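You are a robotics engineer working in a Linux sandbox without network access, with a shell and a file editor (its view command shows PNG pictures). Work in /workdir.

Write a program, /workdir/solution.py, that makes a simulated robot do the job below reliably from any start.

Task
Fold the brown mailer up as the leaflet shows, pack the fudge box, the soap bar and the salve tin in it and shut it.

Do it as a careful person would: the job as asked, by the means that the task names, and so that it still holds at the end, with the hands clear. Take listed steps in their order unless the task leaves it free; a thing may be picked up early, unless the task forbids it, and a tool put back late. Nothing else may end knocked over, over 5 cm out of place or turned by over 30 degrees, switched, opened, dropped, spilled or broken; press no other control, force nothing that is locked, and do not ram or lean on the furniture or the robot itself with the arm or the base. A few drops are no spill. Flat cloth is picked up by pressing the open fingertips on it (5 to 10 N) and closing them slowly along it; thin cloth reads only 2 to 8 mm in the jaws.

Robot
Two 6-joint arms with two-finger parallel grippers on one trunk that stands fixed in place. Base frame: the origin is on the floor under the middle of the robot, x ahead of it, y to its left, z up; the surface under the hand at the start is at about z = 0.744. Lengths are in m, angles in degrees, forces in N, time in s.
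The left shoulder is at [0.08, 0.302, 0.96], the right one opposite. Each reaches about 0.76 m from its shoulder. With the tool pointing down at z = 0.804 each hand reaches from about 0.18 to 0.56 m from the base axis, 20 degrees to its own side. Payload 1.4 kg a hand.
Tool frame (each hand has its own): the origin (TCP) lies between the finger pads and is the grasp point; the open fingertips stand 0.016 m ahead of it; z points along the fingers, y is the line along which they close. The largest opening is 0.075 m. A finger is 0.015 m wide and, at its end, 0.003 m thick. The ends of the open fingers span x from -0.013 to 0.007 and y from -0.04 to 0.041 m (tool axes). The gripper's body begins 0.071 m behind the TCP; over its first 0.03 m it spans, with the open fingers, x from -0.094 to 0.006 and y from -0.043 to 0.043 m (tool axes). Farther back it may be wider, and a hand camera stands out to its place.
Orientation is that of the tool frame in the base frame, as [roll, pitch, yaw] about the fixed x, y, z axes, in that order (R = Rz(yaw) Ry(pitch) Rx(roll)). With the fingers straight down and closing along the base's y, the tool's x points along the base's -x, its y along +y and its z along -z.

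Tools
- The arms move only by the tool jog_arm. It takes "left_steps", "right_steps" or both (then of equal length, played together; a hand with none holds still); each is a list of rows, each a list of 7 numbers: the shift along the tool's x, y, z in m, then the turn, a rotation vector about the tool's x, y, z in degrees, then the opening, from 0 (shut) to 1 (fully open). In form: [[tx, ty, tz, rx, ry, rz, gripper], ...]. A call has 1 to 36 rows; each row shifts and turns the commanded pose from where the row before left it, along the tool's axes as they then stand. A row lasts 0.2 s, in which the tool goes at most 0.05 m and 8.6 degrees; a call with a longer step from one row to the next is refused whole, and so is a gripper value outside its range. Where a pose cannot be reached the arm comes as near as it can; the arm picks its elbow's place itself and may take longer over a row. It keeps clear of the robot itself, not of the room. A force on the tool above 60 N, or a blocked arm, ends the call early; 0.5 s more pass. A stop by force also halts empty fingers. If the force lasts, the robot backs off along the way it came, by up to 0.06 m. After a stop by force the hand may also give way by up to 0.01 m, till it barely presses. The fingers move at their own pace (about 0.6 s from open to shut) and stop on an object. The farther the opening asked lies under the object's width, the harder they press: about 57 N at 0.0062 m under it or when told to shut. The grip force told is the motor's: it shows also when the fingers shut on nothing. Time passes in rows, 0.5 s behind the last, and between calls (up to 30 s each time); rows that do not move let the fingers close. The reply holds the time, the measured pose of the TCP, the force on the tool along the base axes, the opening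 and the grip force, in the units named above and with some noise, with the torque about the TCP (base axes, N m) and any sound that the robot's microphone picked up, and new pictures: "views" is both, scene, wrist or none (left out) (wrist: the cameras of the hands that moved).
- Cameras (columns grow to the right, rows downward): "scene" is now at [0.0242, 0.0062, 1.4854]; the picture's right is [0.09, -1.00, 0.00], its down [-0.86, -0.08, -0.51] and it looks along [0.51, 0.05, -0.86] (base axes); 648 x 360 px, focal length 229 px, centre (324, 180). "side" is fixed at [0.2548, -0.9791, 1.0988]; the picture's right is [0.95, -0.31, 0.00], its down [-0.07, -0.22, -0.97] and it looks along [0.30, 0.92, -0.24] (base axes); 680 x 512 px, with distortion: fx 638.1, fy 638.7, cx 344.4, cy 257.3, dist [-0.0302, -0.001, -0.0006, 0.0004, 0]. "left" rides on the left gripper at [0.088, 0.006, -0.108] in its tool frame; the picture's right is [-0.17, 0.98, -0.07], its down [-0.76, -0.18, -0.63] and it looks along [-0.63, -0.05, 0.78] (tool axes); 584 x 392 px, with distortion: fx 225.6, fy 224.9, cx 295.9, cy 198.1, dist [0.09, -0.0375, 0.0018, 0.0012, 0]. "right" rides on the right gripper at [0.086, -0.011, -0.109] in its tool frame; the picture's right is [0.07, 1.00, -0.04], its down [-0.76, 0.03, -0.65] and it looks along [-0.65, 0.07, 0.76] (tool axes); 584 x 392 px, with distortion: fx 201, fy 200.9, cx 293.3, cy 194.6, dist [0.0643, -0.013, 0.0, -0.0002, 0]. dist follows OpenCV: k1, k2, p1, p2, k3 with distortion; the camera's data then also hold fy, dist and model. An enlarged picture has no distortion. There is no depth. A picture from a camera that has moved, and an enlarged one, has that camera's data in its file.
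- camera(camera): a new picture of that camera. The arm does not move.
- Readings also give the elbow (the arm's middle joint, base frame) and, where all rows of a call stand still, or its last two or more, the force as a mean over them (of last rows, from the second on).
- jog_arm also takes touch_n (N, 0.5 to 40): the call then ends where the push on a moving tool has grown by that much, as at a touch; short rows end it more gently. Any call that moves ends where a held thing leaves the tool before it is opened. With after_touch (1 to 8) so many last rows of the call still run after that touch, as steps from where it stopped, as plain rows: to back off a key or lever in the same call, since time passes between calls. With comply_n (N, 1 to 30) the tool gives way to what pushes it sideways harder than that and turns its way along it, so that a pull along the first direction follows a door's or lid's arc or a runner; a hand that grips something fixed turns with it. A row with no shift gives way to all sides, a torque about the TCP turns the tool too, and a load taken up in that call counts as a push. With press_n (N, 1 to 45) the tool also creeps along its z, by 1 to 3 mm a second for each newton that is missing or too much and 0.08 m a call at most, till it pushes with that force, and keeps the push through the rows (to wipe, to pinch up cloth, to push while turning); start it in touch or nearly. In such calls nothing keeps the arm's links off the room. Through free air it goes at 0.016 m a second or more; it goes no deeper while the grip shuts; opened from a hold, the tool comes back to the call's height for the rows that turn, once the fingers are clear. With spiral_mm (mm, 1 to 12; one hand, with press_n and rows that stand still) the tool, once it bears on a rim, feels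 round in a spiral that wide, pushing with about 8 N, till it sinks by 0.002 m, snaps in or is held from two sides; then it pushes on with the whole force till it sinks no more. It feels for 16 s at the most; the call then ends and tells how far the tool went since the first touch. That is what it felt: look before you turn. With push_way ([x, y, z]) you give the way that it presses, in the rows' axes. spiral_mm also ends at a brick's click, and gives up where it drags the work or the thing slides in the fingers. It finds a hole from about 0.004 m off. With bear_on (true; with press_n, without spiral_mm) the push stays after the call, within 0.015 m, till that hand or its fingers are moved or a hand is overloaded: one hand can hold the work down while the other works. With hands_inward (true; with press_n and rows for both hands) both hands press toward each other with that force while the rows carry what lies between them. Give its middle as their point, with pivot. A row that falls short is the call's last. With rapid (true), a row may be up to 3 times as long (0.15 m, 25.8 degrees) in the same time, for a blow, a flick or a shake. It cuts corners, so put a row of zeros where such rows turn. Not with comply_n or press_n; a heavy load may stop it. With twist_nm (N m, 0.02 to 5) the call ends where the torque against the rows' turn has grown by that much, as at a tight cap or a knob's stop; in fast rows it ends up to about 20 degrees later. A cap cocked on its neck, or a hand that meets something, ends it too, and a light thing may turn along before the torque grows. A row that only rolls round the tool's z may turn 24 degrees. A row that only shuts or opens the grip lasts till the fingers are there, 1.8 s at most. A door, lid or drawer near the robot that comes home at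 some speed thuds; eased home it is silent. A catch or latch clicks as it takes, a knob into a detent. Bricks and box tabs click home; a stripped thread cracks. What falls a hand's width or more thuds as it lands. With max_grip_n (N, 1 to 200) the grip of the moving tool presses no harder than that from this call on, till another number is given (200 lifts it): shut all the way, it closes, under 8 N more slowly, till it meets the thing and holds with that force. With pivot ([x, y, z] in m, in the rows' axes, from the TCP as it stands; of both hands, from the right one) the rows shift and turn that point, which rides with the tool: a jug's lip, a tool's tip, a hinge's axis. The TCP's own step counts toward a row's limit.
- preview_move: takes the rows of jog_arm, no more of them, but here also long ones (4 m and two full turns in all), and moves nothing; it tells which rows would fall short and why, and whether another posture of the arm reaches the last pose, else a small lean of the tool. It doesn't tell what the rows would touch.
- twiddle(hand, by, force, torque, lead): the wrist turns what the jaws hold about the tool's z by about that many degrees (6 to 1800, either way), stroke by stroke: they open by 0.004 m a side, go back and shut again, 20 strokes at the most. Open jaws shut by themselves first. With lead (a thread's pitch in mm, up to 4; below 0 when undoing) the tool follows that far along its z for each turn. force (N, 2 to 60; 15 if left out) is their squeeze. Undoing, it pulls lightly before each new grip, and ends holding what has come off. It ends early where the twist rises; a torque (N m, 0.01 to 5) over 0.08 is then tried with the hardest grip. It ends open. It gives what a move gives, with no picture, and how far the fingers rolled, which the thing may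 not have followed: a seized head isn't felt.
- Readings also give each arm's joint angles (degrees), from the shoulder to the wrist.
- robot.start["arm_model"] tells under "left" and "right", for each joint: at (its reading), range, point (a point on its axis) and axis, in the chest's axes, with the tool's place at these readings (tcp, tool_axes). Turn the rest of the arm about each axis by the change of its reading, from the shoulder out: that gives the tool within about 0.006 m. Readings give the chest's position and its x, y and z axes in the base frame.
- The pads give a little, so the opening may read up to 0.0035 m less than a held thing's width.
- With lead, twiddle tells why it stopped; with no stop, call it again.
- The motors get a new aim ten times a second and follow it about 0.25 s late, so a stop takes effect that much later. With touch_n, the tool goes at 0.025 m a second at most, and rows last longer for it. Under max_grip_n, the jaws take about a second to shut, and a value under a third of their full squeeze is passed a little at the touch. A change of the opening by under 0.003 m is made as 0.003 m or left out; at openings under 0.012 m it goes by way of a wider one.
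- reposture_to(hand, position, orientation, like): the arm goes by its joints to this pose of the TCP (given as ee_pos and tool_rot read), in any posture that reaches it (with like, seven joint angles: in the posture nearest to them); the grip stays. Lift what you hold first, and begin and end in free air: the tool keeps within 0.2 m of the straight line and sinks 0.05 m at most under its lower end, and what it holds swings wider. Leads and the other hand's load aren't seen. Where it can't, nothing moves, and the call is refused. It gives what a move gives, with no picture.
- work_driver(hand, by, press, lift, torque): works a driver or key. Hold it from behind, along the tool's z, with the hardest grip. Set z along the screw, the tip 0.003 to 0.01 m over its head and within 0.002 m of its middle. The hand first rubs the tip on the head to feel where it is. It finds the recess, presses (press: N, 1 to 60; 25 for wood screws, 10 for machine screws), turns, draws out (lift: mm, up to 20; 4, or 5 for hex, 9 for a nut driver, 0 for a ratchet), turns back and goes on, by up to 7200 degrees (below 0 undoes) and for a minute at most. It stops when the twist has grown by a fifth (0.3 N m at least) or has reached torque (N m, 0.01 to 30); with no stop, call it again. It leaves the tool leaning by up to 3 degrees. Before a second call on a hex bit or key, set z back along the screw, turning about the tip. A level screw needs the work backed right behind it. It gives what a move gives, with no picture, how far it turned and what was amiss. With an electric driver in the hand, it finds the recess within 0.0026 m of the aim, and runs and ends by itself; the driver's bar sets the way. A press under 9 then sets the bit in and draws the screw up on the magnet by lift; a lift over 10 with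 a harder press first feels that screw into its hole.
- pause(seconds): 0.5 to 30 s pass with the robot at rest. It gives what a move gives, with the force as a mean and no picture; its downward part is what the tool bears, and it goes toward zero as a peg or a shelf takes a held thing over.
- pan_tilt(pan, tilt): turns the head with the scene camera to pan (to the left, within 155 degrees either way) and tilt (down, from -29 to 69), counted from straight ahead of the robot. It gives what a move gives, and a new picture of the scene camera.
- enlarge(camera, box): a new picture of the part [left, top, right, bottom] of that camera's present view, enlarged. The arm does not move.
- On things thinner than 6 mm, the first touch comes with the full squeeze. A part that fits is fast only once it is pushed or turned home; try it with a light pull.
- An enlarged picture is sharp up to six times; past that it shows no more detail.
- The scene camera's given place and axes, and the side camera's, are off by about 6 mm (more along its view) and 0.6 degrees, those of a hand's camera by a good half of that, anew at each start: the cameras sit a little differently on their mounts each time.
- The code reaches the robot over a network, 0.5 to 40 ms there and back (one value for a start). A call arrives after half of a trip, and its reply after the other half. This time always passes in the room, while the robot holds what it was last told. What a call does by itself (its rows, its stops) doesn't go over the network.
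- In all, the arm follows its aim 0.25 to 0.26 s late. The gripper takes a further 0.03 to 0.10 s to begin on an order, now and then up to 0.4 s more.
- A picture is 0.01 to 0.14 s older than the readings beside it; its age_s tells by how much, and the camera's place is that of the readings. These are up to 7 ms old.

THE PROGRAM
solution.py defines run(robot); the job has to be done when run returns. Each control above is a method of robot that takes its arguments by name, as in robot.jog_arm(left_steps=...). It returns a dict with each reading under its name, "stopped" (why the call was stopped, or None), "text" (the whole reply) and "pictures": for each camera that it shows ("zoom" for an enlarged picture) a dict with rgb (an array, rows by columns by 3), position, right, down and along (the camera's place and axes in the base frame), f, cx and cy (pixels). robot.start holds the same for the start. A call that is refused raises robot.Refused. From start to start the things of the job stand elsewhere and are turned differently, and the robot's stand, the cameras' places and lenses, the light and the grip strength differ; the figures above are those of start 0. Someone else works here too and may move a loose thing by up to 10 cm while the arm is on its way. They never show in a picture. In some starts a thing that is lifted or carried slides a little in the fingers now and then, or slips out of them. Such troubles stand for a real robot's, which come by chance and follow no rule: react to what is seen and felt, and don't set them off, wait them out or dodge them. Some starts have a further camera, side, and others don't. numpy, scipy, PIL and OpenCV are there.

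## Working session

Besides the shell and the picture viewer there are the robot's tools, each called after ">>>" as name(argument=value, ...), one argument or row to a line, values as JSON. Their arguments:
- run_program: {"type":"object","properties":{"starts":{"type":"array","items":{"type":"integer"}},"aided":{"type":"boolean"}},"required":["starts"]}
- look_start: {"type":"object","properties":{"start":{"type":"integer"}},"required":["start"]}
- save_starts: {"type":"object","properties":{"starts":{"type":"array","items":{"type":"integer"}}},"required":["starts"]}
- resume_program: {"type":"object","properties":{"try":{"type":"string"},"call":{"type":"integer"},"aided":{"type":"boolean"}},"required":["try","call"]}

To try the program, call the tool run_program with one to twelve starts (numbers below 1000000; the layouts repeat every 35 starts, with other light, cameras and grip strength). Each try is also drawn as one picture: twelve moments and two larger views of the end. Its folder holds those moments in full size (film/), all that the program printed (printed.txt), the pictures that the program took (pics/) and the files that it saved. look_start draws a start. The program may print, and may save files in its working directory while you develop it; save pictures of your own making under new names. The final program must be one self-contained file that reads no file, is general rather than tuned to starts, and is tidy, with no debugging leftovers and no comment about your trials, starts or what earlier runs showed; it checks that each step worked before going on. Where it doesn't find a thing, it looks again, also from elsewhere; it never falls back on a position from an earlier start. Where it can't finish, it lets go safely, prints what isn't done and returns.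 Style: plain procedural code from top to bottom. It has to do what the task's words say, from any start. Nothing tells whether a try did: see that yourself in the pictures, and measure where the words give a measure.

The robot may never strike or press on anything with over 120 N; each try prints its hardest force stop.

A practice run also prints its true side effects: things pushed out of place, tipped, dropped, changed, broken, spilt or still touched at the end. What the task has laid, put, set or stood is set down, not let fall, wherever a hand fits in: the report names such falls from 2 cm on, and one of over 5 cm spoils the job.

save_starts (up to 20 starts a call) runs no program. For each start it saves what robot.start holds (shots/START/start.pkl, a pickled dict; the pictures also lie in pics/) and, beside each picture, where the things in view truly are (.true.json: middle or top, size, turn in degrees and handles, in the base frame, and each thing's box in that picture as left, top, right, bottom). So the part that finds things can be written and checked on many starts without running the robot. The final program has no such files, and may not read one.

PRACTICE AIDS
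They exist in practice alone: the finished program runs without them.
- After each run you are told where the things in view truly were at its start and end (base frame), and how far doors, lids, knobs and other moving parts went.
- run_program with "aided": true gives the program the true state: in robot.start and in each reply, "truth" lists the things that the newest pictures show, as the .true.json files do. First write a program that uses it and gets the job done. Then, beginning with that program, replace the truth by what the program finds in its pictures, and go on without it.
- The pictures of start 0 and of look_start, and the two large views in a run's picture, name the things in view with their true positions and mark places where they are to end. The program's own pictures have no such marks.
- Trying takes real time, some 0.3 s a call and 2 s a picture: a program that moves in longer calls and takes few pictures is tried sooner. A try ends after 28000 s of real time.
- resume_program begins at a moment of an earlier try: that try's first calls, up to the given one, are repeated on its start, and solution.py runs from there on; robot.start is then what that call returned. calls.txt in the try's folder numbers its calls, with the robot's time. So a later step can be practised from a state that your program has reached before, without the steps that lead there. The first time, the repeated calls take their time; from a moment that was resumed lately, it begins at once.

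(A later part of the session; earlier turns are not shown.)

```bash
cd /workdir && cat src/e_walls.py src/f_sides.py
```

```text
# ---------------------------------------------------------------- folding

CREASE = 1.15   # the moment that folds a crease, N m for each metre of it


def way(x, y, z):
    """A direction in the mailer's frame, as one in the room."""
    return state['mailer'][:3, :3] @ (x, y, z)


def leaning(across, along, camera):
    """Tool axes: the fingers point down, but by so many degrees toward the mailer's x and y."""
    return axes(way(sin(across), cos(across) * sin(along), -cos(across) * cos(along)), x=way(*camera, 0))


def crease_frame(name, along):
    """A frame on a crease of the floor: x points along the flat flap, away from the floor, and z up."""
    panel = PANELS[name]
    return state['mailer'] @ pose(panel['crease'] + np.abs(panel['axis']) * along / 1000, axes(Z, y=-panel['axis']))


def polar(radius, angle, behind=0.0):
    """In a crease's frame, the point so far out on a flap that is folded by the angle, and so far behind it."""
    return np.array([radius * cos(angle) + behind * sin(angle), 0, radius * sin(angle) - behind * cos(angle)])


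def backed(T, far):
    """A tool pose, drawn back along the fingers by so many mm."""
    return T @ pose(mm(0, 0, -far))


def press_on(hand, T, newtons, gap=0, floor=85):
    """Hold the mailer down with the fingertips. Far from the shoulder they lean out, so that the elbow stays bent."""
    tip = carry(T, TIP)
    for _ in range(12):
        if true_angles(hand, T)[2] < 42:
            T = about(tip, np.cross(tip - (0.06, 0.3 * SIDE[hand], 0), Z), 1) @ T
    travel({hand: backed(T, floor / -T[2, 2])}, floor=floor, gap=gap)
    move({hand: [stop(backed(T, 12)), stop(backed(T, 3)), stop(T), stop(T, force=4 * T[:3, 2]),
                 stop(T, force=3 * T[:3, 2] - 4 * Z), stop(T, force=-newtons * Z)]}, speed=0.15)


def let_go(*hands):
    """Hands stop pressing, draw back and stand by."""
    aims = {hand: state[hand]['aim'] for hand in hands}
    move({hand: [dict(aim, force=0.15 * aim['force']), stop(aim['pose']), stop(backed(aim['pose'], 90))]
          for hand, aim in aims.items()}, speed=0.15)
    stand_by(*hands)


def work(hand, path, **options):
    """One hand goes through its stops while the other, which holds the mailer, braces against its push."""
    hold = state[OTHER[hand]]['aim']
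    return move({hand: path, OTHER[hand]: [dict(hold, force=hold['force'] * Z - 0.75 * s['force'] * (1, 1, 0))
                                           for s in path]}, **options)


def felt(hand):
    """Where the working part of a hand is, with the links bent by the force that it exerts."""
    aim, q = state[hand]['aim'], true_angles(hand, tool_pose(hand))
    frames = links(hand, q)
    bent = FLEX * np.degrees(torques(hand, frames, carry(frames[-1], aim['part']), aim['force']) / STIFFNESS)
    return carry(state[hand]['base'] @ links(hand, q - bent)[-1], aim['part'])


def lag(hand):
    """The way from where the working part of a hand is to where it should be."""
    return carry(state[hand]['aim']['pose'], state[hand]['aim']['part']) - felt(hand)


def steer(hand, path, size):
    """Work along a path a few stops at a time, and each time push by as much more as the hand lags."""
    extra = np.zeros(3)
    for i in range(0, len(path), size):
        work(hand, [dict(s, force=s['force'] + extra) for s in path[i:i + size]])
        extra = np.clip(extra + 110 * lag(hand), -4, 4)


def pad(R, toward, gap):
    """The end of the pad of that finger which lies toward a direction."""
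    return TIP + mm(0, np.sign(R[:, 1] @ toward) * gap / 2, 0)


def pushed_to(hand, frame):
    """The angle of a flap that the hand is pushing, and how many mm from its crease."""
    x, _, z = carry(inverse(frame), felt(hand))
    return np.degrees(np.arctan2(z, x)), 1000 * np.hypot(x, z)


def lift_flap(hand, flap, top, tool):
    """Start a flat flap's fold: a fingertip is pushed against its cut edge and takes it along by friction."""
    frame, length = flap['frame'], flap['reach'](0)
    need = 1000 * flap['moment'] / length

    def touch(place, force=(0, 0, 0), angle=0):
        R = tool(angle)
        part = pad(R, frame[:3, 0], 75)
        return stop(tool_at(carry(frame, mm(*place)), R, part), 75, frame[:3, :3] @ force, part)

    def arc(angle, along, across, tilt):
        return touch(polar(length, angle, 1.5), polar(-along, angle, -across), tilt)

    above = touch((length + 16, 0, 50))
    travel({hand: above['pose']}, floor=50, gap=75)
    for push in 2.5 + need * np.array([2, 2.6, 3.2, 2.3]):
        move({hand: [above] + [touch((length + 16, 0, z)) for z in (12, 5, 1, -3, -6)]}, speed=0.1)
        work(hand, [touch((length + 16 - 6 * f, 0, -1.5), (-f, 0, -4)) for f in (1, 2)]
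             + [touch((length, 0, -1.5), (-f, 0, -5)) for f in np.linspace(3, push, 5)]
             + [arc(a, push, need * a / 9, a) for a in (0, 5)])
        aim, reached, radius = 5, 0, pushed_to(hand, frame)[1]
        while reached < top - 5 and aim < top + 35 and radius > length - 15:
            steps = np.arange(1.2 * (top - reached), 0, -7)[::-1]
            work(hand, [arc(aim + a, push, need, max(reached, 8) + 0.7 * a) for a in steps], wait=0.6)
            aim, (reached, radius) = aim + steps[-1], pushed_to(hand, frame)
            where(hand, f'{aim:.0f} {reached:.0f}')
        if radius > length - 15 and reached < top + 30:
            work(hand, [arc(aim - u * (aim - 0.6 * reached), push * (1 - u), need * (1 - u), top) for u in (0.25, 0.5, 0.75, 1)]
                 + [touch(polar(length, 0.6 * reached, 1.5) + (15, 0, 0), angle=top)])
            return True
        work(hand, [stop(raised(tool_pose(hand), 40))])
    return False


def push_flap(flap, angle, load=1.0, clear=0.0):
    """The stop at which shut fingers, reaching behind a flap's edge, hold it folded by the angle."""
    frame, depth, R = flap['frame'], flap['depth'], flap['tool'](angle)
    tilt = np.degrees(np.arctan2(-R[:, 2] @ frame[:3, 0], -R[2, 2]))
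    up = depth if angle + tilt < 98 else 0
    part = pad(R, -frame[:3, 0], 4 + 0.3 * up) - mm(0, 0, up)
    radius = flap['reach'](angle) - depth + up
    need = load * 1000 * flap['moment'] / radius
    slant = max(85 - angle - tilt, np.interp(angle, (95, 120, 145, 165), (0, 22, 22, 3)))
    return dict(stop(tool_at(carry(frame, mm(*polar(radius, angle, 1.5) + clear * X)), R, part), 0,
                frame[:3, :3] @ polar(-need * sin(slant) / cos(slant), angle, -need), part), folds={flap['name']: angle})


def scoop_flap(hand, flap, top, now=12):
    """Shut fingers go down beside a flap that stands off the table, get under its edge and push it over."""
    low = max(np.degrees((flap['depth'] + 1.5) / flap['reach'](0)), now - 15, 3)
    beside = push_flap(flap, low, 0, 14)
    move({hand: [stop(raised(beside['pose'], 38))]})
    set_gap(hand, 0)
    move({hand: [stop(raised(beside['pose'], 8)), beside, beside, push_flap(flap, low, 0)]})
    work(hand, [push_flap(flap, a, np.clip((a - now + 12) / 30, 0, 1)) for a in np.arange(top, low, -6)[::-1]])


def crush_wall(hand, wall, top):
    """Press a wall down to an angle and keep it there a while, so that it springs back no farther than upright."""
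    load, kept = 2.4, 0
    work(hand, [push_flap(wall, a, np.interp(a, (134, 150), (1.1, load))) for a in np.linspace(136, top, 6)])
    for _ in range(20):
        short = top - pushed_to(hand, wall['frame'])[0]
        load, kept = np.clip(load + np.clip(0.15 * short, -1, 0.6), 1.5, 8.5), kept + (short < 2.5)
        if kept <= 5:
            work(hand, [push_flap(wall, top, load)], wait=0.4)
    some('front','back','lid','tuck')
    work(hand, [push_flap({**wall, 'reach': lambda a: wall['reach'](top)}, a, np.interp(a, (90, 135, 160), (0, 0.6, 2)))
                for a in range(top - 5, 62, -5)])


def fold_front_wall():
    for _ in range(5):
        now = state['folds']['front wall']
        if now > 84:
            return
        wall = {'name': 'front wall', 'frame': crease_frame('front wall', 20), 'moment': 0.25, 'depth': 14,
                'reach': lambda a: 64.6, 'tool': lambda a: leaning(0, np.interp(a, (90, 150), (30, 15)), (-1, 0))}
        press_on('left', tool_at(on(10, 30, 3), leaning(0, -45, (-1, 0))), 26)
        travel({'right': tool_at(on(20, -120, 70), wall['tool'](0))}, floor=60)
        if now > 11 or lift_flap('right', wall, 42, lambda a: leaning(0, np.clip(a, 6, 30), (-1, 0))):
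            some('front wall')
            scoop_flap('right', wall, 130, max(now, 12))
            crush_wall('right', wall, 156)
        let_go(*HANDS)
        observe({'front wall': 93, 'left front ear': -40, 'right front ear': -40})
    require(False, 'the front wall does not stay up')


def raise_back_wall():
    """Flat fingers get under the tuck flap, bring the lid and the back wall up by it, and slide down to the wall."""
    frame = crease_frame('back wall', 0)
    x, _, z = 1000 * carry(inverse(frame) @ panel_poses(state['mailer'], state['folds'])['tuck'], mm(0, 296.7, 1.5))
    edge, now = np.hypot(x, z), state['folds']['back wall']
    track = ((0, edge + 20), (1, edge - 8), (4, edge - 14), (9, edge - 24), (14, edge - 36), (20, edge - 43),
             (32, edge - 38), (90, edge - 38), (110, 160), (122, 110), (133, 54))
    wall = {'name': 'back wall', 'frame': frame, 'moment': 0.24, 'depth': 0, 'reach': lambda a: np.interp(a, *zip(*track)),
            'tool': lambda a: leaning(np.interp(a, (0, 40, 100, 135), (15, 35, 35, 8)),
                                      -np.interp(a, (1, 10, 30, 128, 150), (48, 58, 58, 22, 15)), (-1, 0))}
    angles = [a for a in (1, 4, 9, 14, *range(20, 99, 6), *range(103, 134, 3)) if a > now - 14]
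    first = push_flap(wall, angles[0], 0, 28)
    travel({'left': pose(way(0, 0.002 * max(0, now - 10), 0.04)) @ first['pose']}, floor=45)
    set_gap('left', 0)
    work('left', [first, first] + [push_flap(wall, a, np.clip((a - now) / 40, 0, 1)) for a in angles])
    crush_wall('left', wall, 155)


def fold_back_wall():
    for _ in range(6):
        if state['folds']['back wall'] > 84:
            return
        if astray(wall_place()) > 2.5:
            shift_mailer(wall_place())
        folds = state['folds']
        if 4 * folds['back wall'] + 3 * folds['lid'] + folds['tuck'] < 14:
            press_on('right', tool_at(on(10, 150, 3), leaning(5, 40, (-1, 0))), 26, floor=90)
            lift_flap('left', {'frame': crease_frame('tuck', 0), 'reach': lambda a: 58.1, 'moment': 0.25}, 42,
                      lambda a: leaning(0, -np.clip(a, 6, 30), (-1, 0)))
            lift_off(*HANDS)
            stand_by(*HANDS)
            observe({'tuck': 20})
        press_on('right', tool_at(on(209, -15, 3), leaning(4, 23, (-0.18, -1))), 30, gap=38, floor=90)
        raise_back_wall()
        let_go(*HANDS)
        observe({'back wall': 90, 'left back ear': -20, 'right back ear': -20, 'lid': -2})
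    require(False, 'the back wall does not stay up')


def shift_mailer(goal):
    """Take the mailer by its front wall and slide it to a pose. The side that overhangs the table is tipped up."""
    grip = panel_poses(np.eye(4), state['folds'])['front wall'] @ tool_at(mm(25, -103, 1.5), axes(Y, x=-X))
    tipped = about(mm(236, 0, 0), Y, 4) @ grip
    travel({'right': backed(state['mailer'] @ grip, 50)}, floor=90, gap=30)
    move({'right': [stop(state['mailer'] @ grip)]}, speed=0.1)
    set_gap('right', 0, max_grip_n=40)
    move({'right': [stop(between(state['mailer'], goal, u) @ tipped) for u in np.linspace(0, 1, 6)] + [stop(goal @ grip)]},
         speed=0.1, spin=30)
    set_gap('right', 30, max_grip_n=200)
    move({'right': [stop(backed(goal @ grip, 50))]}, speed=0.1)
    state['mailer'] = goal
    stand_by('right')
    observe(folds_of('ear'))


def behind(name, spot, angle, newtons, R, clear=0):
    """The stop at which shut fingertips, behind a spot of a flap, hold it folded by the angle."""
    P = panel_poses(state['mailer'], {**state['folds'], name: angle})[name]
    return dict(stop(tool_at(carry(P, mm(*spot, -3 - clear)), R), 0, newtons * P[:3, 2]), folds={name: angle})


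def from_side(hand, forward, lean, roll):
    """Tool axes that lean out to the hand's side of the mailer, swung toward its front and rolled about the fingers."""
    out = way(ACROSS[hand] * cos(forward), -sin(forward), 0)
    z = -out * sin(lean) - Z * cos(lean)
    return turn(z, ACROSS[hand] * roll) @ axes(z, x=out)


def fold_ear(hand, end, top):
    s, name = ACROSS[hand], f'{hand} {end} ear'
    spot, now = (s * 140, ALONG[end] * 74), state['folds'][name]
    now = now if now > 50 else -abs(now)
    stances = {'front': ((-20, 60, -3), (55, 46, 45), (64, 57, 3)), 'back': ((8, 16, 47), (55, 55, 52), (90, 87, 97))}[end]

    def at(angle, newtons=0.0, clear=0):
        return behind(name, spot, angle, newtons, from_side(hand, *[np.interp(angle, (-45, 45, 140), v) for v in stances]), clear)

    first, last = at(now, clear=27), at(55)
    outside = pose(way(s * 0.045, 0, 0.01))
    travel({hand: pose(way(s * 0.04, 0, 0.04)) @ first['pose']}, floor=65, gap=0)
    work(hand, [stop(pose(way(s * 0.02, 0, 0.01)) @ first['pose']), first]
         + [at(a, 1.7 * min(1, (a - now) / 40)) for a in np.linspace(now, top, 18)], wait=4)
    some(hand + ' ' + end, 't wall', 'k wall')
    work(hand, [at(a) for a in np.linspace(top - 10, 55, 7)]
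         + [stop(outside @ last['pose']), stop(raised(outside @ last['pose'], 50))])


def slide(hand, goal):
    """The hand that grips the front wall brings the mailer to a pose, and bears down on it there."""
    path = [stop(state[hand]['aim']['pose'])]
    if astray(goal) > 0.6:
        path += [stop(between(state['mailer'], goal, u) @ inverse(state['mailer']) @ path[0]['pose']) for u in (0.5, 1, 1)]
        state['mailer'] = goal
    move({hand: path + [dict(path[-1], force=-24 * Z)]}, speed=0.1, spin=30)
    observe({'front wall': 89})


def hold_front(hand):
    """Grip the front wall near one end, and hold it upright."""
    s = ACROSS[hand]
    upright = tool_at(on(s * 55, -59.5, 40), leaning(-s * 32, 0.7, (s, 0)))
    grip = pose(way(0, -0.05 * cos(state['folds']['front wall']), 0)) @ upright
    travel({hand: backed(grip, 55)}, floor=85, gap=30)
    move({hand: [stop(backed(grip, 8)), stop(grip), stop(upright, 12)]}, speed=0.1, max_grip_n=40)
    set_gap(hand, 0)
    slide(hand, box_place())


def release(hand):
    grip = state[hand]['aim']['pose']
    move({hand: [stop(grip)]})
    set_gap(hand, 30, max_grip_n=200)
    move({hand: [stop(backed(grip, 20)), stop(backed(grip, 70))]}, speed=0.15)
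    stand_by(*HANDS)
    observe(folds_of('ear'))


def right_back_wall(hand):
    """Nudge the back wall upright, by a wing of the lid."""
    s, R, now = ACROSS[hand], from_side(hand, 0, 55, 0), state['folds']['back wall']

    def at(angle, x=131):
        wing = panel_poses(state['mailer'], {**state['folds'], 'back wall': angle})['lid']
        return stop(tool_at(carry(wing, mm(s * x, 186, -6)), R))

    travel({hand: at(now - 11, 175)['pose']}, gap=0)
    work(hand, [at(a) for a in (now - 11, now - 2, 83, 85, 86.5, 87.5, 87.5, 87.5, 81)] + [at(79, 175)], speed=0.08)
    stand_by(hand)
    observe({'back wall': 87})


def set_ears(hand):
    """Fold in those ears of a side that stand out, the back one first, while the other hand holds the front wall."""
    for end, top in (('back', 152), ('front', 148)):
        name = f'{hand} {end} ear'
        near_leaflet = name == 'right back ear' and look_up('room', carry(box_place(), mm(240, 0, 0))) < 0.2
        place = box_place(0.38, -98) if near_leaflet else box_place()
        for more in (0, 4, 8):
            if state['folds'][name] < 84:
                if astray(place) > 1.5:
                    slide(OTHER[hand], place)
                fold_ear(hand, end, top + more)
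                stand_by(hand)
                observe({name: 87, 'back wall': state['folds']['back wall']})
        require(state['folds'][name] > 79, f'the {name} does not stay in')


def fold_ears():
    for _ in range(3):
        if astray(box_place()) > 9:
            shift_mailer(box_place(yaw=-70))
    require(astray(box_place()) < 10, 'the mailer cannot be turned toward the robot')
    for hand in ('right', 'left'):
        hold_front(OTHER[hand])
        set_ears(hand)
        release(OTHER[hand])


ROLL_AT, ROLL_PITCH = 20, 40     # where along a side wall the hand rolls it, and how far it leans off the lid


def raise_side(hand):
    """Lift a side's edge and scoop it upright: by its edge, or deep under it where it is bent up already."""
    s, name, rolled = ACROSS[hand], hand + ' outer wall', (hand + ' wall top', hand + ' inner wall')
    for _ in range(5):
        set_ears(hand)
        for _ in range(3):
            if state['folds']['back wall'] < 85:
                right_back_wall(hand)
        now, bent = state['folds'][name], sum(folds_of(*rolled).values())
        track = ((8, 133), (30, 125), (100, 128))
        if bent > 24:
            track = ((now - 1, 145), (now + 8, 88), (now + 20, 86), (100, 92))
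        side = {'name': name, 'frame': crease_frame(name, ROLL_AT), 'moment': 0.15, 'depth': 16 * (bent <= 24),
                'reach': lambda a: np.interp(a, *zip(*track)),
                'tool': lambda a: leaning(-s * np.interp(a, (25, 60, 100), (41, 30, 20)),
                                          np.interp(a, (25, 60), (25, ROLL_PITCH)), (0, -1))}
        if now + bent < 12:
            lift_flap(hand, {'frame': crease_frame(hand + ' wall top', -31), 'reach': lambda a: 72.7, 'moment': 0.17}, 32,
                      lambda a: leaning(-s * np.clip(a, 6, 25), np.interp(a, (3, 31), (4, 15)), (0, -1)))
        else:
            travel({hand: tool_at(on(s * 255, ROLL_AT, 70), side['tool'](0))}, floor=70)
        some(hand)
        scoop_flap(hand, side, 100, now + 12)
        place = state['mailer']
        observe({name: 88, **dict.fromkeys(rolled, 15)})
        if state['folds'][name] > 60:
            state['mailer'] = place
            return
        let_go(hand)
        observe({joint: 75 * ('ear' in joint) for joint in JOINTS if hand in joint})
    require(False, f'the {name} does not come up')


def side_stop(hand, point, tilt, gap, force=(0, 0, 0), back=0):
    """The stop that puts the inner fingertip on a point, given in the frame of the side's floor crease."""
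    frame, R = crease_frame(hand + ' outer wall', ROLL_AT), leaning(-ACROSS[hand] * tilt, ROLL_PITCH + 2, (0, -1))
    part = pad(R, -frame[:3, 0], gap + back)
    return stop(tool_at(carry(frame, mm(*point)), R, part), gap, frame[:3, :3] @ force, part)


def roll_side(hand):
    """One finger rolls the inner wall over the ears, close to its crease, while the other keeps the outer wall up."""
    path = [side_stop(hand, point, 20, 0, back=5) for point in ((20, 0, 96), (28, 0, 80), (8, 0, 86))]
    for fold in range(28, 161, 6):
        point = polar(65, 90) + polar(6.9, np.interp(fold, (30, 130), (102, 170))) + polar(20, 90 + fold, 1.5)
        pull = np.interp(fold, (30, 70, 125, 160), (0, 0.2, 0.3, 0))
        path.append(side_stop(hand, point, np.interp(fold, (30, 120), (20, 0)),
                              np.interp(fold, (40, 70, 105, 130), (0, 46, 46, 6 - point[0])),
                              np.interp(fold, (20, 45, 120), (3, 6.5, 5)) * polar(pull, 90 + fold, -1),
                              np.interp(fold, (70, 110), (5, 0))))
    work(hand, path, wait=0.2)
    look(hand)


def astride(hand, gap, newtons=0, height=22, tilt=0):
    """The stop at which the fingers stand on both sides of a double wall, and the palm presses toward its top."""
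    tip = on(ACROSS[hand] * (95 - max(gap - 10, 0) / 2), ROLL_AT + 9, height)
    return stop(tool_at(tip, leaning(ACROSS[hand] * tilt, 46, (0, -1))), gap, newtons * way(0, 0.06, -1), mm(6, 0, -71))


def pinch_side(hand):
    """Pinch the double wall shut, so that its tabs stand over their slots. The hand rocks to lift them off the floor."""
    wide = 26
    for _ in range(6):
        work(hand, [dict(astride(hand, wide - 6, tilt=tilt), gap=gap) for gap, tilt in ((wide, 4), (wide, 8), (0, 8), (0, 8))]
             + [astride(hand, 0, tilt=4), astride(hand, 0)], wait=0.8, max_grip_n=40)
        look(hand)
        if opening(hand) < 0.01:
            return True
        wide = 1000 * opening(hand) + 8
    return False


def latch_side(hand):
    """The palm presses on the wall while the fingers hold it loosely, then pinch and pry it, till both tabs click."""
    before = state['clicks']
    work(hand, [astride(hand, 24, 1, 44), astride(hand, 27, 2, 32)])
    for loose, newtons in ((10, 26), (9.4, 29), (10.6, 32), (9.7, 32), (10.2, 32)):
        if state['clicks'] >= before + 2 or not pinch_side(hand):
            break
        work(hand, [astride(hand, loose, tilt=1)] * 4 + [astride(hand, loose, 4, 17, 1)])
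        pry = [astride(hand, 0, share * newtons, 17, tilt) for share, tilt in ((1, 0), (1, 0), (1, 0), (0, 0), (0, 0), (1, 10))]
        for path in ([astride(hand, loose, newtons, 17, 1)], pry, [dict(astride(hand, 0, newtons, 17, 5), gap=18)]):
            if state['clicks'] < before + 2:
                work(hand, path, wait=0.8)
                look(hand)
        work(hand, [astride(hand, 16, 3, 17)])
    free = astride(hand, 26, 0, 26)
    work(hand, [free, free, stop(raised(backed(free['pose'], 40), 45))], max_grip_n=200)
    require(state['clicks'] > before, f'the tabs of the {hand} wall did not click home')


def fold_sides():
    """Each side wall is raised, rolled over the ears and latched."""
    for hand in [hand for hand in HANDS if hand + ' wall top' not in state['locked']]:
        hold_front(OTHER[hand])
        raise_side(hand)
        roll_side(hand)
        latch_side(hand)
        state['locked'] += [name for name in JOINTS if hand in name and 'wing' not in name]
        state['folds'].update(dict.fromkeys(state['locked'], 90))
        release(OTHER[hand])
        some(hand)
    state['locked'] += ['front wall', 'back wall']
    state['folds'].update(dict.fromkeys(state['locked'], 90))
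```

```bash
cd /workdir && cat src/c_items.py src/d_lay.py
```

```text
# ---------------------------------------------------------------- finding the goods

CELL = 0.005
TALL = 0.02
GOODS = {   # usual size; colour as in tints(), and how much it varies; the grip it bears, and how far it gives in it
    'fudge box': {'size': (0.09, 0.042), 'tint': (0.45, 0.0, 0.95), 'spread': (0.22, 0.06, 0.3), 'grip': 3, 'give': 0.003},
    'soap bar': {'size': (0.07, 0.045), 'tint': (0.5, 0.22, 0.55), 'spread': (0.2, 0.09, 0.3), 'grip': 6, 'give': 0.001},
    'salve tin': {'size': (0.052, 0.052), 'tint': (1.6, 0.25, 0.7), 'spread': (0.6, 0.2, 0.35), 'grip': 6, 'give': 0.001},
}


def disc(radius, hole=0):
    far = np.hypot(*np.mgrid[-radius:radius + 1, -radius:radius + 1])
    return ((far <= radius) & (far >= hole)).astype(np.uint8)


def averaged(image, stencil):
    return cv2.filter2D(image.astype(np.float32), -1, stencil / stencil.sum())


def bluish(rgb):
    return (warmth(rgb) < -0.025) & (rgb[..., 2] - rgb[..., 0] > 6)


def tints(rgb, table):
    """Red over blue against the table's, green over both, and lightness against the table's."""
    own, relative = np.log(rgb + 4), np.log((rgb + 4) / (table + 4))
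    return np.stack([relative @ (1, 0, -1), own @ (-0.6, 1, -0.4), relative[..., 1]], -1)


def tint_doubt(name, rgb, table):
    return (((tints(rgb, table) - GOODS[name]['tint']) / GOODS[name]['spread']) ** 2).sum(-1)


def item_corners(name, place, size):
    angles = np.arange(0, 360, 20)
    ring = np.c_[cos(angles), sin(angles)] if name == 'salve tin' else np.array([(1, 1), (-1, 1), (-1, -1), (1, -1)])
    return carry(place, [(*corner, z) for corner in ring * size / 2 for z in (0, -0.8 * TALL)])


def fit_item(name, picture, camera, rough):
    """The pose of an item's top and its size, from its outline against the table, and the doubt about them."""
    camera, angles, middle = inverse(rough) @ camera, np.arange(0, 360, 5), np.zeros(3)
    lens = camera[:3, 3]
    blur = max(0.001, 0.5 * np.linalg.norm(lens) / picture['f'])
    for _ in range(3):
        rays = middle + np.c_[cos(angles), sin(angles), 0 * angles][:, None] * np.arange(0, 0.08, 0.0007)[:, None]
        rgb = colours_at(picture, pixels(picture, camera, rays))
        if not bluish(rgb[:, 75:]).any():
            return {'doubt': np.inf}
        table, colour = np.median(rgb[:, 75:][bluish(rgb[:, 75:])], 0), rgb[:, :20].mean((0, 1))
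        limits = np.clip(tints(colour, table) * (0.5, 0, 0.65), (0.15, 9, 0.33), (0.6, 9, 9))
        bare = averaged((tints(rgb, table) < limits).all(-1) | (rgb[..., 1] < 0.3 * table[1]), np.ones((1, 9))) > 0.5
        rim = rays[np.arange(len(rays)), bare.argmax(1)][bare.any(1) & ~bare[:, 0]]
        if len(rim) < 30:
            return {'doubt': np.inf}
        middle = (np.percentile(rim, 8, 0) + np.percentile(rim, 92, 0)) / 2

    def shape(v):
        return nudge([v[0], v[1], 0, 0, 0, v[2]]), np.array(GOODS[name]['size']) * (1 + np.clip(v[3], -0.3, 0.3))

    def outside(v, points):
        corners = item_corners(name, *shape(v))
        flat = (lens + (corners - lens) * lens[2] / (lens[2] - corners[:, 2:]))[:, :2]
        hull = flat[cv2.convexHull(flat.astype(np.float32), returnPoints=False).ravel()]
        outward = unit((np.roll(hull, -1, 0) - hull) @ [[0, -1], [1, 0]])
        return (points[..., :2] @ outward.T - (hull * outward).sum(1)).max(-1)

    def misses(v):
        return np.r_[outside(v, rim) / blur - 0.4, 20 * v[3]]

    fit = min((least_squares(misses, (*middle[:2], yaw, 0), loss='cauchy', x_scale=(0.01, 0.01, 0.3, 0.1), ftol=1e-3,
                             max_nfev=30) for yaw in (0, 0.8, 1.6, 2.4)), key=lambda fit: fit.cost)
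    goes_on = np.abs(np.log((rgb[np.abs(outside(fit.x, rays) - 0.008) < 0.003] + 4) / (colour + 4))).max(1) < 0.22
    return {'name': name, 'pose': rough @ shape(fit.x)[0], 'size': shape(fit.x)[1],
            'doubt': tint_doubt(name, colour, table) + (len(angles) - (np.abs(fit.fun) < 2).sum()) / 4
            + (fit.x[3] / 0.1) ** 2 + 60 * goes_on.sum() / (len(goes_on) + 1)}


def see_item(name, picture, camera, region, enlarge=False):
    """Try the places in a region that have an item's colour and the table round them; None if it is at none."""
    grid = table_grid(CELL) + TALL * Z
    rgb = colours_at(picture, pixels(picture, camera, grid))
    weight = bluish(rgb)[..., None] + np.full(3, 0.001)
    table = averaged(rgb * weight, disc(20, 10)) / averaged(weight, disc(20, 10))
    bare = bluish(rgb) & (tints(rgb, table) < (0.25, 9, 0.45)).all(-1)
    ringed = averaged(bare, disc(14, 10))
    doubt = tint_doubt(name, averaged(rgb, disc(3)), table) + 40 * averaged(bare, disc(4))
    doubt = np.where(region & (ringed > 0.3), doubt + 30 * np.maximum(0.8 - ringed, 0) ** 2, np.inf)
    best = {'doubt': 13}
    for _ in range(6):
        if doubt.min() > 20 or best['doubt'] < 5:
            break
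        spot = grid[np.unravel_index(doubt.argmin(), doubt.shape)]
        doubt[np.linalg.norm(grid - spot, axis=2) < 0.04] = np.inf
        view = close_up(spot, 0.11) if enlarge else (picture, camera)
        fit = min((fit_item(kind, *view, pose(spot)) for kind in GOODS), key=lambda fit: fit['doubt'])
        if fit['doubt'] < best['doubt'] and fit['name'] == name:
            best = fit
    return best if 'pose' in best else None


def distance_to(point):
    return np.linalg.norm(table_grid(CELL)[..., :2] - point[:2], axis=2)


def look_up(chart, points):
    """The values of a chart of the table at points."""
    cells = np.clip(np.round((np.asarray(points)[..., :2] + (0, 0.9)) / CELL).astype(int), 0, np.array(state[chart].shape) - 1)
    return state[chart][cells[..., 0], cells[..., 1]]


def chart_table():
    """Chart how far inside the table's edge each place lies, and how far from the leaflet and the wall."""
    picture, camera = scene_picture()
    grid = table_grid(CELL)
    rgb = cv2.blur(colours_at(picture, pixels(picture, camera, grid)), (3, 3))
    blank = np.any([within(name, carry(inverse(state['mailer']), grid), 0.012) for name in PANELS], 0)
    usual = np.median(rgb[(distance_to(on(0, 60, 0)) < 0.3) & bluish(rgb)], 0)
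    blue = ((warmth(rgb) < 0.45 * warmth(usual)) & (rgb[..., 2] > 0.3 * usual[2])).astype(np.uint8)
    _, parts, sizes, _ = cv2.connectedComponentsWithStats(cv2.morphologyEx(blue, cv2.MORPH_OPEN, disc(4)))
    blue = ((parts > 0) & (sizes[parts, cv2.CC_STAT_AREA] > 1500)).astype(np.uint8)
    top = cv2.fillConvexPoly(0 * blue, cv2.convexHull(cv2.findNonZero(blue)), 1)
    blocked = ((blue == 0) & ~blank & (top.cumsum(0) > 16)).astype(np.uint8)
    parts = cv2.connectedComponents(cv2.morphologyEx(blocked, cv2.MORPH_OPEN, disc(3)))[1]
    blocked = (parts > 0) & np.isin(parts, parts[-1])
    state.update(inside=CELL * cv2.distanceTransform(top, cv2.DIST_L2, 5),
                 room=CELL * cv2.distanceTransform((~blocked).astype(np.uint8), cv2.DIST_L2, 5))


def find_item(name):
    """Look for an item with the scene camera, and if it isn't seen, with the hands' cameras."""
    region = cv2.dilate(state['inside'], disc(14)) > 0
    park()
    item = see_item(name, *scene_picture(), region, enlarge=True)
    for hand, x, y in [(hand, x, y) for hand in HANDS for x, y in ((0.33, 0.45), (0.33, 0.2), (0.48, 0.3))]:
        if item is None:
            T = tool_at((x, SIDE[hand] * y, state['table'] + 0.2), axes((2.5 * (x - 0.33), 0, -1), x=-X))
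            move({hand: swing(hand, T, state['table'] + 0.18)}, speed=0.35, spin=80, wait=0.4, views='wrist')
            item = see_item(name, *hand_camera(hand), region & (state['room'] > 0))
            park()
    require(item is not None, f'the {name} cannot be found')
    state['goods'][name] = item


# ---------------------------------------------------------------- laying the blank square before the robot

def on(x, y, z):
    """A place on the mailer, in mm, as a point in the room."""
    return carry(state['mailer'], mm(x, y, z))


def raised(T, height):
    return pose(mm(0, 0, height)) @ T


def aside(hand, T):
    """A tool pose, moved out to the hand's own side of the work and turned as the arm turns."""
    tip, foot = carry(T, TIP), (0.06, 0.3 * SIDE[hand], 0)
    out = np.array([np.clip(tip[0], 0.35, 0.42), SIDE[hand] * max(0.28, SIDE[hand] * tip[1]), tip[2]])
    return tool_at(out, turn(Z, heading(out - foot) - heading(tip - foot)) @ T[:3, :3])


def travel(targets, floor=110, gap=None):
    """Take hands to their poses. They turn beside the work, so many mm over the table, and come in from there."""
    paths = {}
    for hand, T in targets.items():
        start = aside(hand, state[hand]['aim']['pose'])
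        paths[hand] = [stop(start)] + swing(hand, aside(hand, T), state['table'] + floor / 1000, gap, start) + [stop(T)]
    move(paths, spin=80)


def stand_by(*hands):
    """Hands wait beside the work, out of the scene camera's view of it."""
    move({hand: [stop(aside(hand, state[hand]['aim']['pose']))] for hand in hands})


def lift_off(*hands):
    """Hands stop pressing, where they have got to, and rise."""
    move({hand: [stop(tool_pose(hand)), stop(raised(tool_pose(hand), 95))] for hand in hands}, speed=0.12)


def can_go(hand, T, margin=6):
    """Whether the arm gets to a tool pose, and the hand keeps off the leaflet there, which leans back."""
    corners = carry(T, HAND_CORNERS)
    corners[:, 0] -= 0.3 * (corners[:, 2] - state['table'])
    return look_up('room', corners).min() > 0.012 and leeway(hand, T) > margin


def grip_pose(place, pitch, roll=0):
    """The tool pose that grips an item across its width, the fingers pitched toward its x."""
    R = place[:3, :3] @ turn(X, roll) @ axes((sin(pitch), 0, -cos(pitch)), x=-X)
    return tool_at(carry(place, mm(0, 0, -5)), R, TIP - mm(0, 0, 8))


def choose_grip(name, place, pitches):
    """The best hand, turn of the item's pose, pitch and roll for gripping it there; None if it is out of reach."""
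    others = [item_corners(other, item['pose'], item['size']) for other, item in state['goods'].items() if other != name]
    turns = range(0, 360, 20) if name == 'salve tin' else (0, 180, 12, -12, 168, 192)
    hand, options = 'left' if place[1, 3] > 0 else 'right', []
    for yaw, pitch, roll in [(yaw, pitch, roll) for yaw in turns for pitch in pitches for roll in (0, 10, -10)]:
        T = grip_pose(place @ pose(axes=turn(Z, yaw)), pitch, roll)
        if can_go(hand, T, 5) and can_go(hand, raised(T, 60), 5):
            fingers = carry(T, mm(*[(x, y, z) for y in (-42, 42) for x, z in ((4, -5), (-3, 16), (-25, 0))]))
            crowded = sum(cv2.pointPolygonTest(cv2.convexHull(np.float32(corners[:, :2])), tuple(point[:2]), True) > -0.004
                          for corners in others for point in fingers)
            askew = (roll != 0) + (name != 'salve tin' and yaw % 180 != 0)
            options.append((20 * crowded + 25 * askew + abs(pitch - 15) / 4 - min(leeway(hand, T), 30), yaw, pitch, roll))
    return (hand, *min(options)[1:]) if options else None


def fly(hand, T, gap=None, **options):
    """Take a hand over the table to a pose beside the mailer."""
    return move({hand: swing(hand, T, state['table'] + 0.055, gap)}, speed=0.25, spin=70, **options)


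def pick_up(name, pitches):
    """Grip an item and raise it. Returns the hand, the item's pose and the grip's; None if that didn't work."""
    for _ in range(4):
        place = state['goods'][name]['pose']
        choice = choose_grip(name, place, pitches)
        if choice is None:
            return None
        hand, yaw, pitch, roll = choice
        place = place @ pose(axes=turn(Z, yaw))
        fly(hand, raised(grip_pose(place, pitch, roll), 55), 75, wait=0.6, views='wrist')
        item = see_item(name, *hand_camera(hand), distance_to(place[:, 3]) < 0.15)
        if item is None:
            return None
        state['goods'][name] = item
        turned = wrap(2 * heading(place[:3, :3].T @ item['pose'][:3, 0])) / 2 * (name != 'salve tin')
        if np.linalg.norm(offset(place, item['pose'])[0]) < 0.02 and abs(turned) < 12:
            break
    else:
        return None
    place = pose(item['pose'][:3, 3], turn(Z, turned + wrap(2 * yaw) / 2 * (name != 'salve tin')) @ place[:3, :3])
    grip = grip_pose(place, pitch, roll)
    move({hand: [stop(raised(grip, 40), min(75, 1000 * item['size'][1] + 22)), stop(raised(grip, 8)), stop(grip)]}, speed=0.1)
    width = 1
    while opening(hand) < width - 0.001:
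        width = opening(hand)
        move({hand: [stop(grip, 0)]}, wait=0.6, max_grip_n=GOODS[name]['grip'])
    state['carrying'] = (hand, grip) if abs(width - item['size'][1]) < 0.008 else None
    if state['carrying'] and move({hand: [stop(raised(grip, 10)), stop(raised(grip, 40))]}, speed=0.08):
        if abs(opening(hand) - width) < 0.003:
            item['size'] = item['size'] * (width + GOODS[name]['give']) / item['size'][1]
            return hand, place, grip
    open_and_rise(hand, 75)
    return None


def open_and_rise(hand, gap, height=60):
    state['carrying'] = None
    T = state[hand]['aim']['pose']
    move({hand: [stop(T, gap)] * 4 + [stop(raised(T, 10)), stop(raised(T, height))]}, speed=0.12, max_grip_n=200)


def set_down(hand, T, height=60, slack=16):
    """Lower what the hand carries till it stands, and let go. False if it slipped out before."""
    held = move({hand: [stop(raised(T, up)) for up in (14, 8, 4, 1, -2)]}, speed=0.1)
    open_and_rise(hand, 1000 * opening(hand) + slack, height)
    return held


HUB = np.array([0.396, 0.036])     # where the middle of the blank lies while it is turned
ANY_PITCH, PACKING_PITCH = (0, 15, 32, 45), (35,)


def elbow_room(points):
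    """How far the middle of an item lies from where it would be in the way of the folding."""
    busy = ((HUB, 0.33), (carry(wall_place(), mm(10, 325, 0)), 0.115), (carry(box_place(), mm(262, -8, 0)), 0.07))
    return np.min([np.linalg.norm(points[..., :2] - middle[:2], axis=-1) - radius for middle, radius in busy], 0)


def free_places(name, side):
    """Poses on the table, near ones first, where an item is out of the way and easy to take again."""
    grid = table_grid(CELL) + TALL * Z
    needs = [state['inside'] - 0.075, state['room'] - 0.06, side * grid[..., 1] - 0.1]
    needs += [distance_to(item['pose'][:, 3]) - 0.115 for other, item in state['goods'].items() if other != name]
    wishes = [2 * elbow_room(grid), elbow_room(grid) - 0.04, state['room'] - 0.12, distance_to(on(0, 60, 0)) - 0.32,
              grid[..., 0] - 0.3, 0.56 - grid[..., 0]]
    cost = distance_to(state['goods'][name]['pose'][:, 3]) - 200 * np.minimum(needs, 0).sum(0) - 8 * np.minimum(wishes, 0).sum(0)
    spots = grid[::3, ::3].reshape(-1, 3)[cost[::3, ::3].argsort(None)[:12]]
    return [pose(spot, turn(Z, yaw)) for spot in spots for yaw in (0, 20, -20, 40, -40, 60, -60, 90, -90)]


def put_aside(name):
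    """Move an item to where it is out of the way and can be gripped as the packing needs."""
    taken = pick_up(name, ANY_PITCH)
    if taken is not None:
        hand, place, grip = taken
        for spot in free_places(name, SIDE[hand]) + [pose(place[:3, 3])]:
            goal = spot @ pose(axes=place[:3, :3])
            T = goal @ inverse(place) @ grip
            if can_go(hand, T) and can_go(hand, raised(T, 60)) and any(
                    can_go(hand, grip_pose(goal @ pose(axes=turn(Z, yaw)), PACKING_PITCH[0]), 15) for yaw in (0, 180)):
                break
        if fly(hand, raised(T, 40)):
            set_down(hand, T)
        else:
            open_and_rise(hand, 75)
    find_item(name)


def clear_table():
    """Find the goods, and move those aside that lie where the mailer is folded."""
    for name in GOODS:
        find_item(name)
    for name in sorted(GOODS, key=lambda name: -abs(state['goods'][name]['pose'][1, 3])):
        for _ in range(4):
            if elbow_room(state['goods'][name]['pose'][:3, 3]) < 0:
                put_aside(name)


MIDDLE = mm(0, 60, 0)      # the flat blank's centre of friction
SPREAD = 0.141             # how far from there the friction acts, in the mean


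def edge_pushes():
    """Pushes on the blank's straight edges: the fingertip's place, the edge's outward direction, the push's way."""
    roomy = ~np.any([within(name, EDGE_POINTS + 0.016 * EDGE_OUTWARD, 0.012) for name in PANELS], 0)
    straight = np.all([np.any([within(name, EDGE_POINTS + s * np.cross(Z, EDGE_OUTWARD), 0.002) for name in PANELS], 0)
                       for s in (-0.013, 0.013)], 0)
    return [((EDGE_POINTS[i] + 0.004 * EDGE_OUTWARD[i]) * (1, 1, 0), EDGE_OUTWARD[i], turn(Z, slant) @ -EDGE_OUTWARD[i])
            for i in np.flatnonzero(roomy & straight)[::2] for slant in (-18, 0, 18)]


def pushed(point, push, far):
    """How the blank moves, in its own frame, when a fingertip pushes a point of it so far."""
    rate = np.cross(point - MIDDLE, push)[2] / SPREAD ** 2 + 1e-6
    pivot = MIDDLE + np.cross(Z, push) / rate
    return about(pivot, Z, np.degrees(np.sign(rate) * far / np.linalg.norm(point - pivot)))


def glides(hand, T, ahead):
    """Whether fingertips that bear on the table slide that way, and don't dig in as the soft joints give."""
    frames = links(hand, true_angles(hand, T))
    levers = np.array([torques(hand, frames, carry(frames[-1], TIP), force) for force in (X, Y, Z)])
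    stuck = np.linalg.solve(levers / STIFFNESS @ levers.T, ahead)
    return -stuck[2] < 0.5 * np.hypot(*stuck[:2]) and carry(T, SHUT_HAND_CORNERS)[:, 2].min() > state['table'] + 0.013


def pushing_poses(track):
    """A hand and its tool poses that take the shut fingertips along a track on the table; None if none does."""
    for hand in sorted(HANDS, key=lambda hand: -SIDE[hand] * track[:, 1].mean()):
        outs = (track - (0.06, 0.3 * SIDE[hand], 0)) * (1, 1, 0)
        for roll, least in ((85, 5), (45, 0), (0, 0), (85, -15), (45, -12), (105, 42), (98, 47)):
            tilts = np.clip(250 * (np.linalg.norm(outs, axis=1) + 0.044 * cos(roll) - 0.47), least, 55)
            poses = [tool_at(point, axes(out * sin(tilt) - Z * cos(tilt), x=-out) @ turn(Z, -SIDE[hand] * roll))
                     for point, out, tilt in zip(track, unit(outs), tilts)]
            if (SIDE[hand] * track[:, 1] > -0.03).all() and all(
                    glides(hand, T, ahead) and can_go(hand, T, 8) and can_go(hand, raised(T, 60), 8)
                    for T, ahead in zip(poses, unit(np.gradient(track, axis=0)))):
                return hand, poses
    return None


def plan_push(goal, in_vain):
    """The push that brings the blank nearest to a pose, as a hand and its tool poses; None if none helps."""
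    def cost(place):
        far = np.linalg.norm(carry(place, MIDDLE) - carry(goal, MIDDLE))
        return np.hypot(far + 5 * far ** 2, 0.005 * wrap(heading(place[:, 0]) - heading(goal[:, 0]))) + 5 * far ** 2

    def safety(place):
        outline = carry(place, EDGE_POINTS[::3])
        return min(look_up('room', outline).min() - 0.025, look_up('inside', carry(place, MIDDLE)) - 0.08,
                   outline[:, 0].min() - 0.15, 0)

    start = state['mailer']
    options = [(cost(start @ pushed(point, push, far)) + 0.1 * far, point, outward, push, far)
               for point, outward, push in edge_pushes() for far in (0.012, 0.022, 0.035, 0.05, 0.07, 0.1, 0.13, 0.17, 0.21)]
    for after, point, outward, push, far in sorted(options, key=lambda option: option[0]):
        if after > cost(start):
            break
        if any(np.linalg.norm(carry(start, point) - spot) < 0.05 for spot in in_vain):
            continue
        places = [start @ pushed(point, push, u) for u in np.linspace(0, far, 2 + int(far / 0.03))]
        track = np.array([carry(start, point + 0.012 * outward)] + [carry(place, point) for place in places])
        apart = min(np.linalg.norm(track - item['pose'][:3, 3], axis=1).min() for item in state['goods'].values())
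        if apart > 0.08 and look_up('inside', track).min() > 0.015 and min(map(safety, places)) > safety(start) - 0.004:
            found = pushing_poses(track)
            if found is not None:
                state['expected'] = places[-1]
                return found
    return None


def push_blank(hand, poses):
    """Shut fingertips land on the table beside the blank and slide along their poses, unless they stick."""
    ways = unit(np.gradient([carry(T, TIP) for T in poses], axis=0))
    path = [stop(raised(T, -1), force=1.1 * ahead - 1.2 * Z) for T, ahead in zip(poses, ways)]
    travel({hand: raised(poses[0], 55)}, floor=55, gap=0)
    move({hand: [stop(raised(poses[0], up)) for up in (14, 6, 1, -3, -5)] + path[1:3]}, speed=0.1)
    for i in range(3, len(path), 2):
        if np.linalg.norm(lag(hand)) < 0.018:
            move({hand: path[i:i + 2]}, speed=0.1)
    back = pose(-0.005 * ways[-1]) @ tool_pose(hand)
    move({hand: [stop(back, force=-Z), stop(raised(back, 5)), stop(raised(back, 70))]}, speed=0.15)
    stand_by(hand)


def wall_place():
    """Where the mailer lies while its front and back walls are folded: side on, a flap toward each hand."""
    return pose((*HUB, state['table']), turn(Z, -14)) @ pose(-MIDDLE)


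def box_place(x=0.41, yaw=-90):
    """Where the mailer stands from then on: its front toward the robot."""
    return pose((x, 0, state['table']), turn(Z, yaw))


def astray(goal):
    """How far the mailer is from a pose, where 1 is a centimetre or three degrees."""
    shift, spin = np.linalg.norm(offset(state['mailer'] @ pose(MIDDLE), goal @ pose(MIDDLE)), axis=1)
    return max(shift / 0.01, np.degrees(spin) / 3)


def lay_square():
    """Push the flat blank, stroke by stroke, to where its front and back walls are folded."""
    in_vain = []
    locate_blank()
    for stroke in range(30):
        before = state['mailer']
        plan = plan_push(wall_place(), in_vain) if astray(wall_place()) > 1 + stroke / 30 else None
        if plan is None:
            break
        push_blank(*plan)
        locate_blank()
        in_vain = in_vain + [carry(plan[1][1], TIP)] if astray(before) < 0.6 else []
    require(astray(wall_place()) < 2.5, 'the flat mailer cannot be laid square')
```

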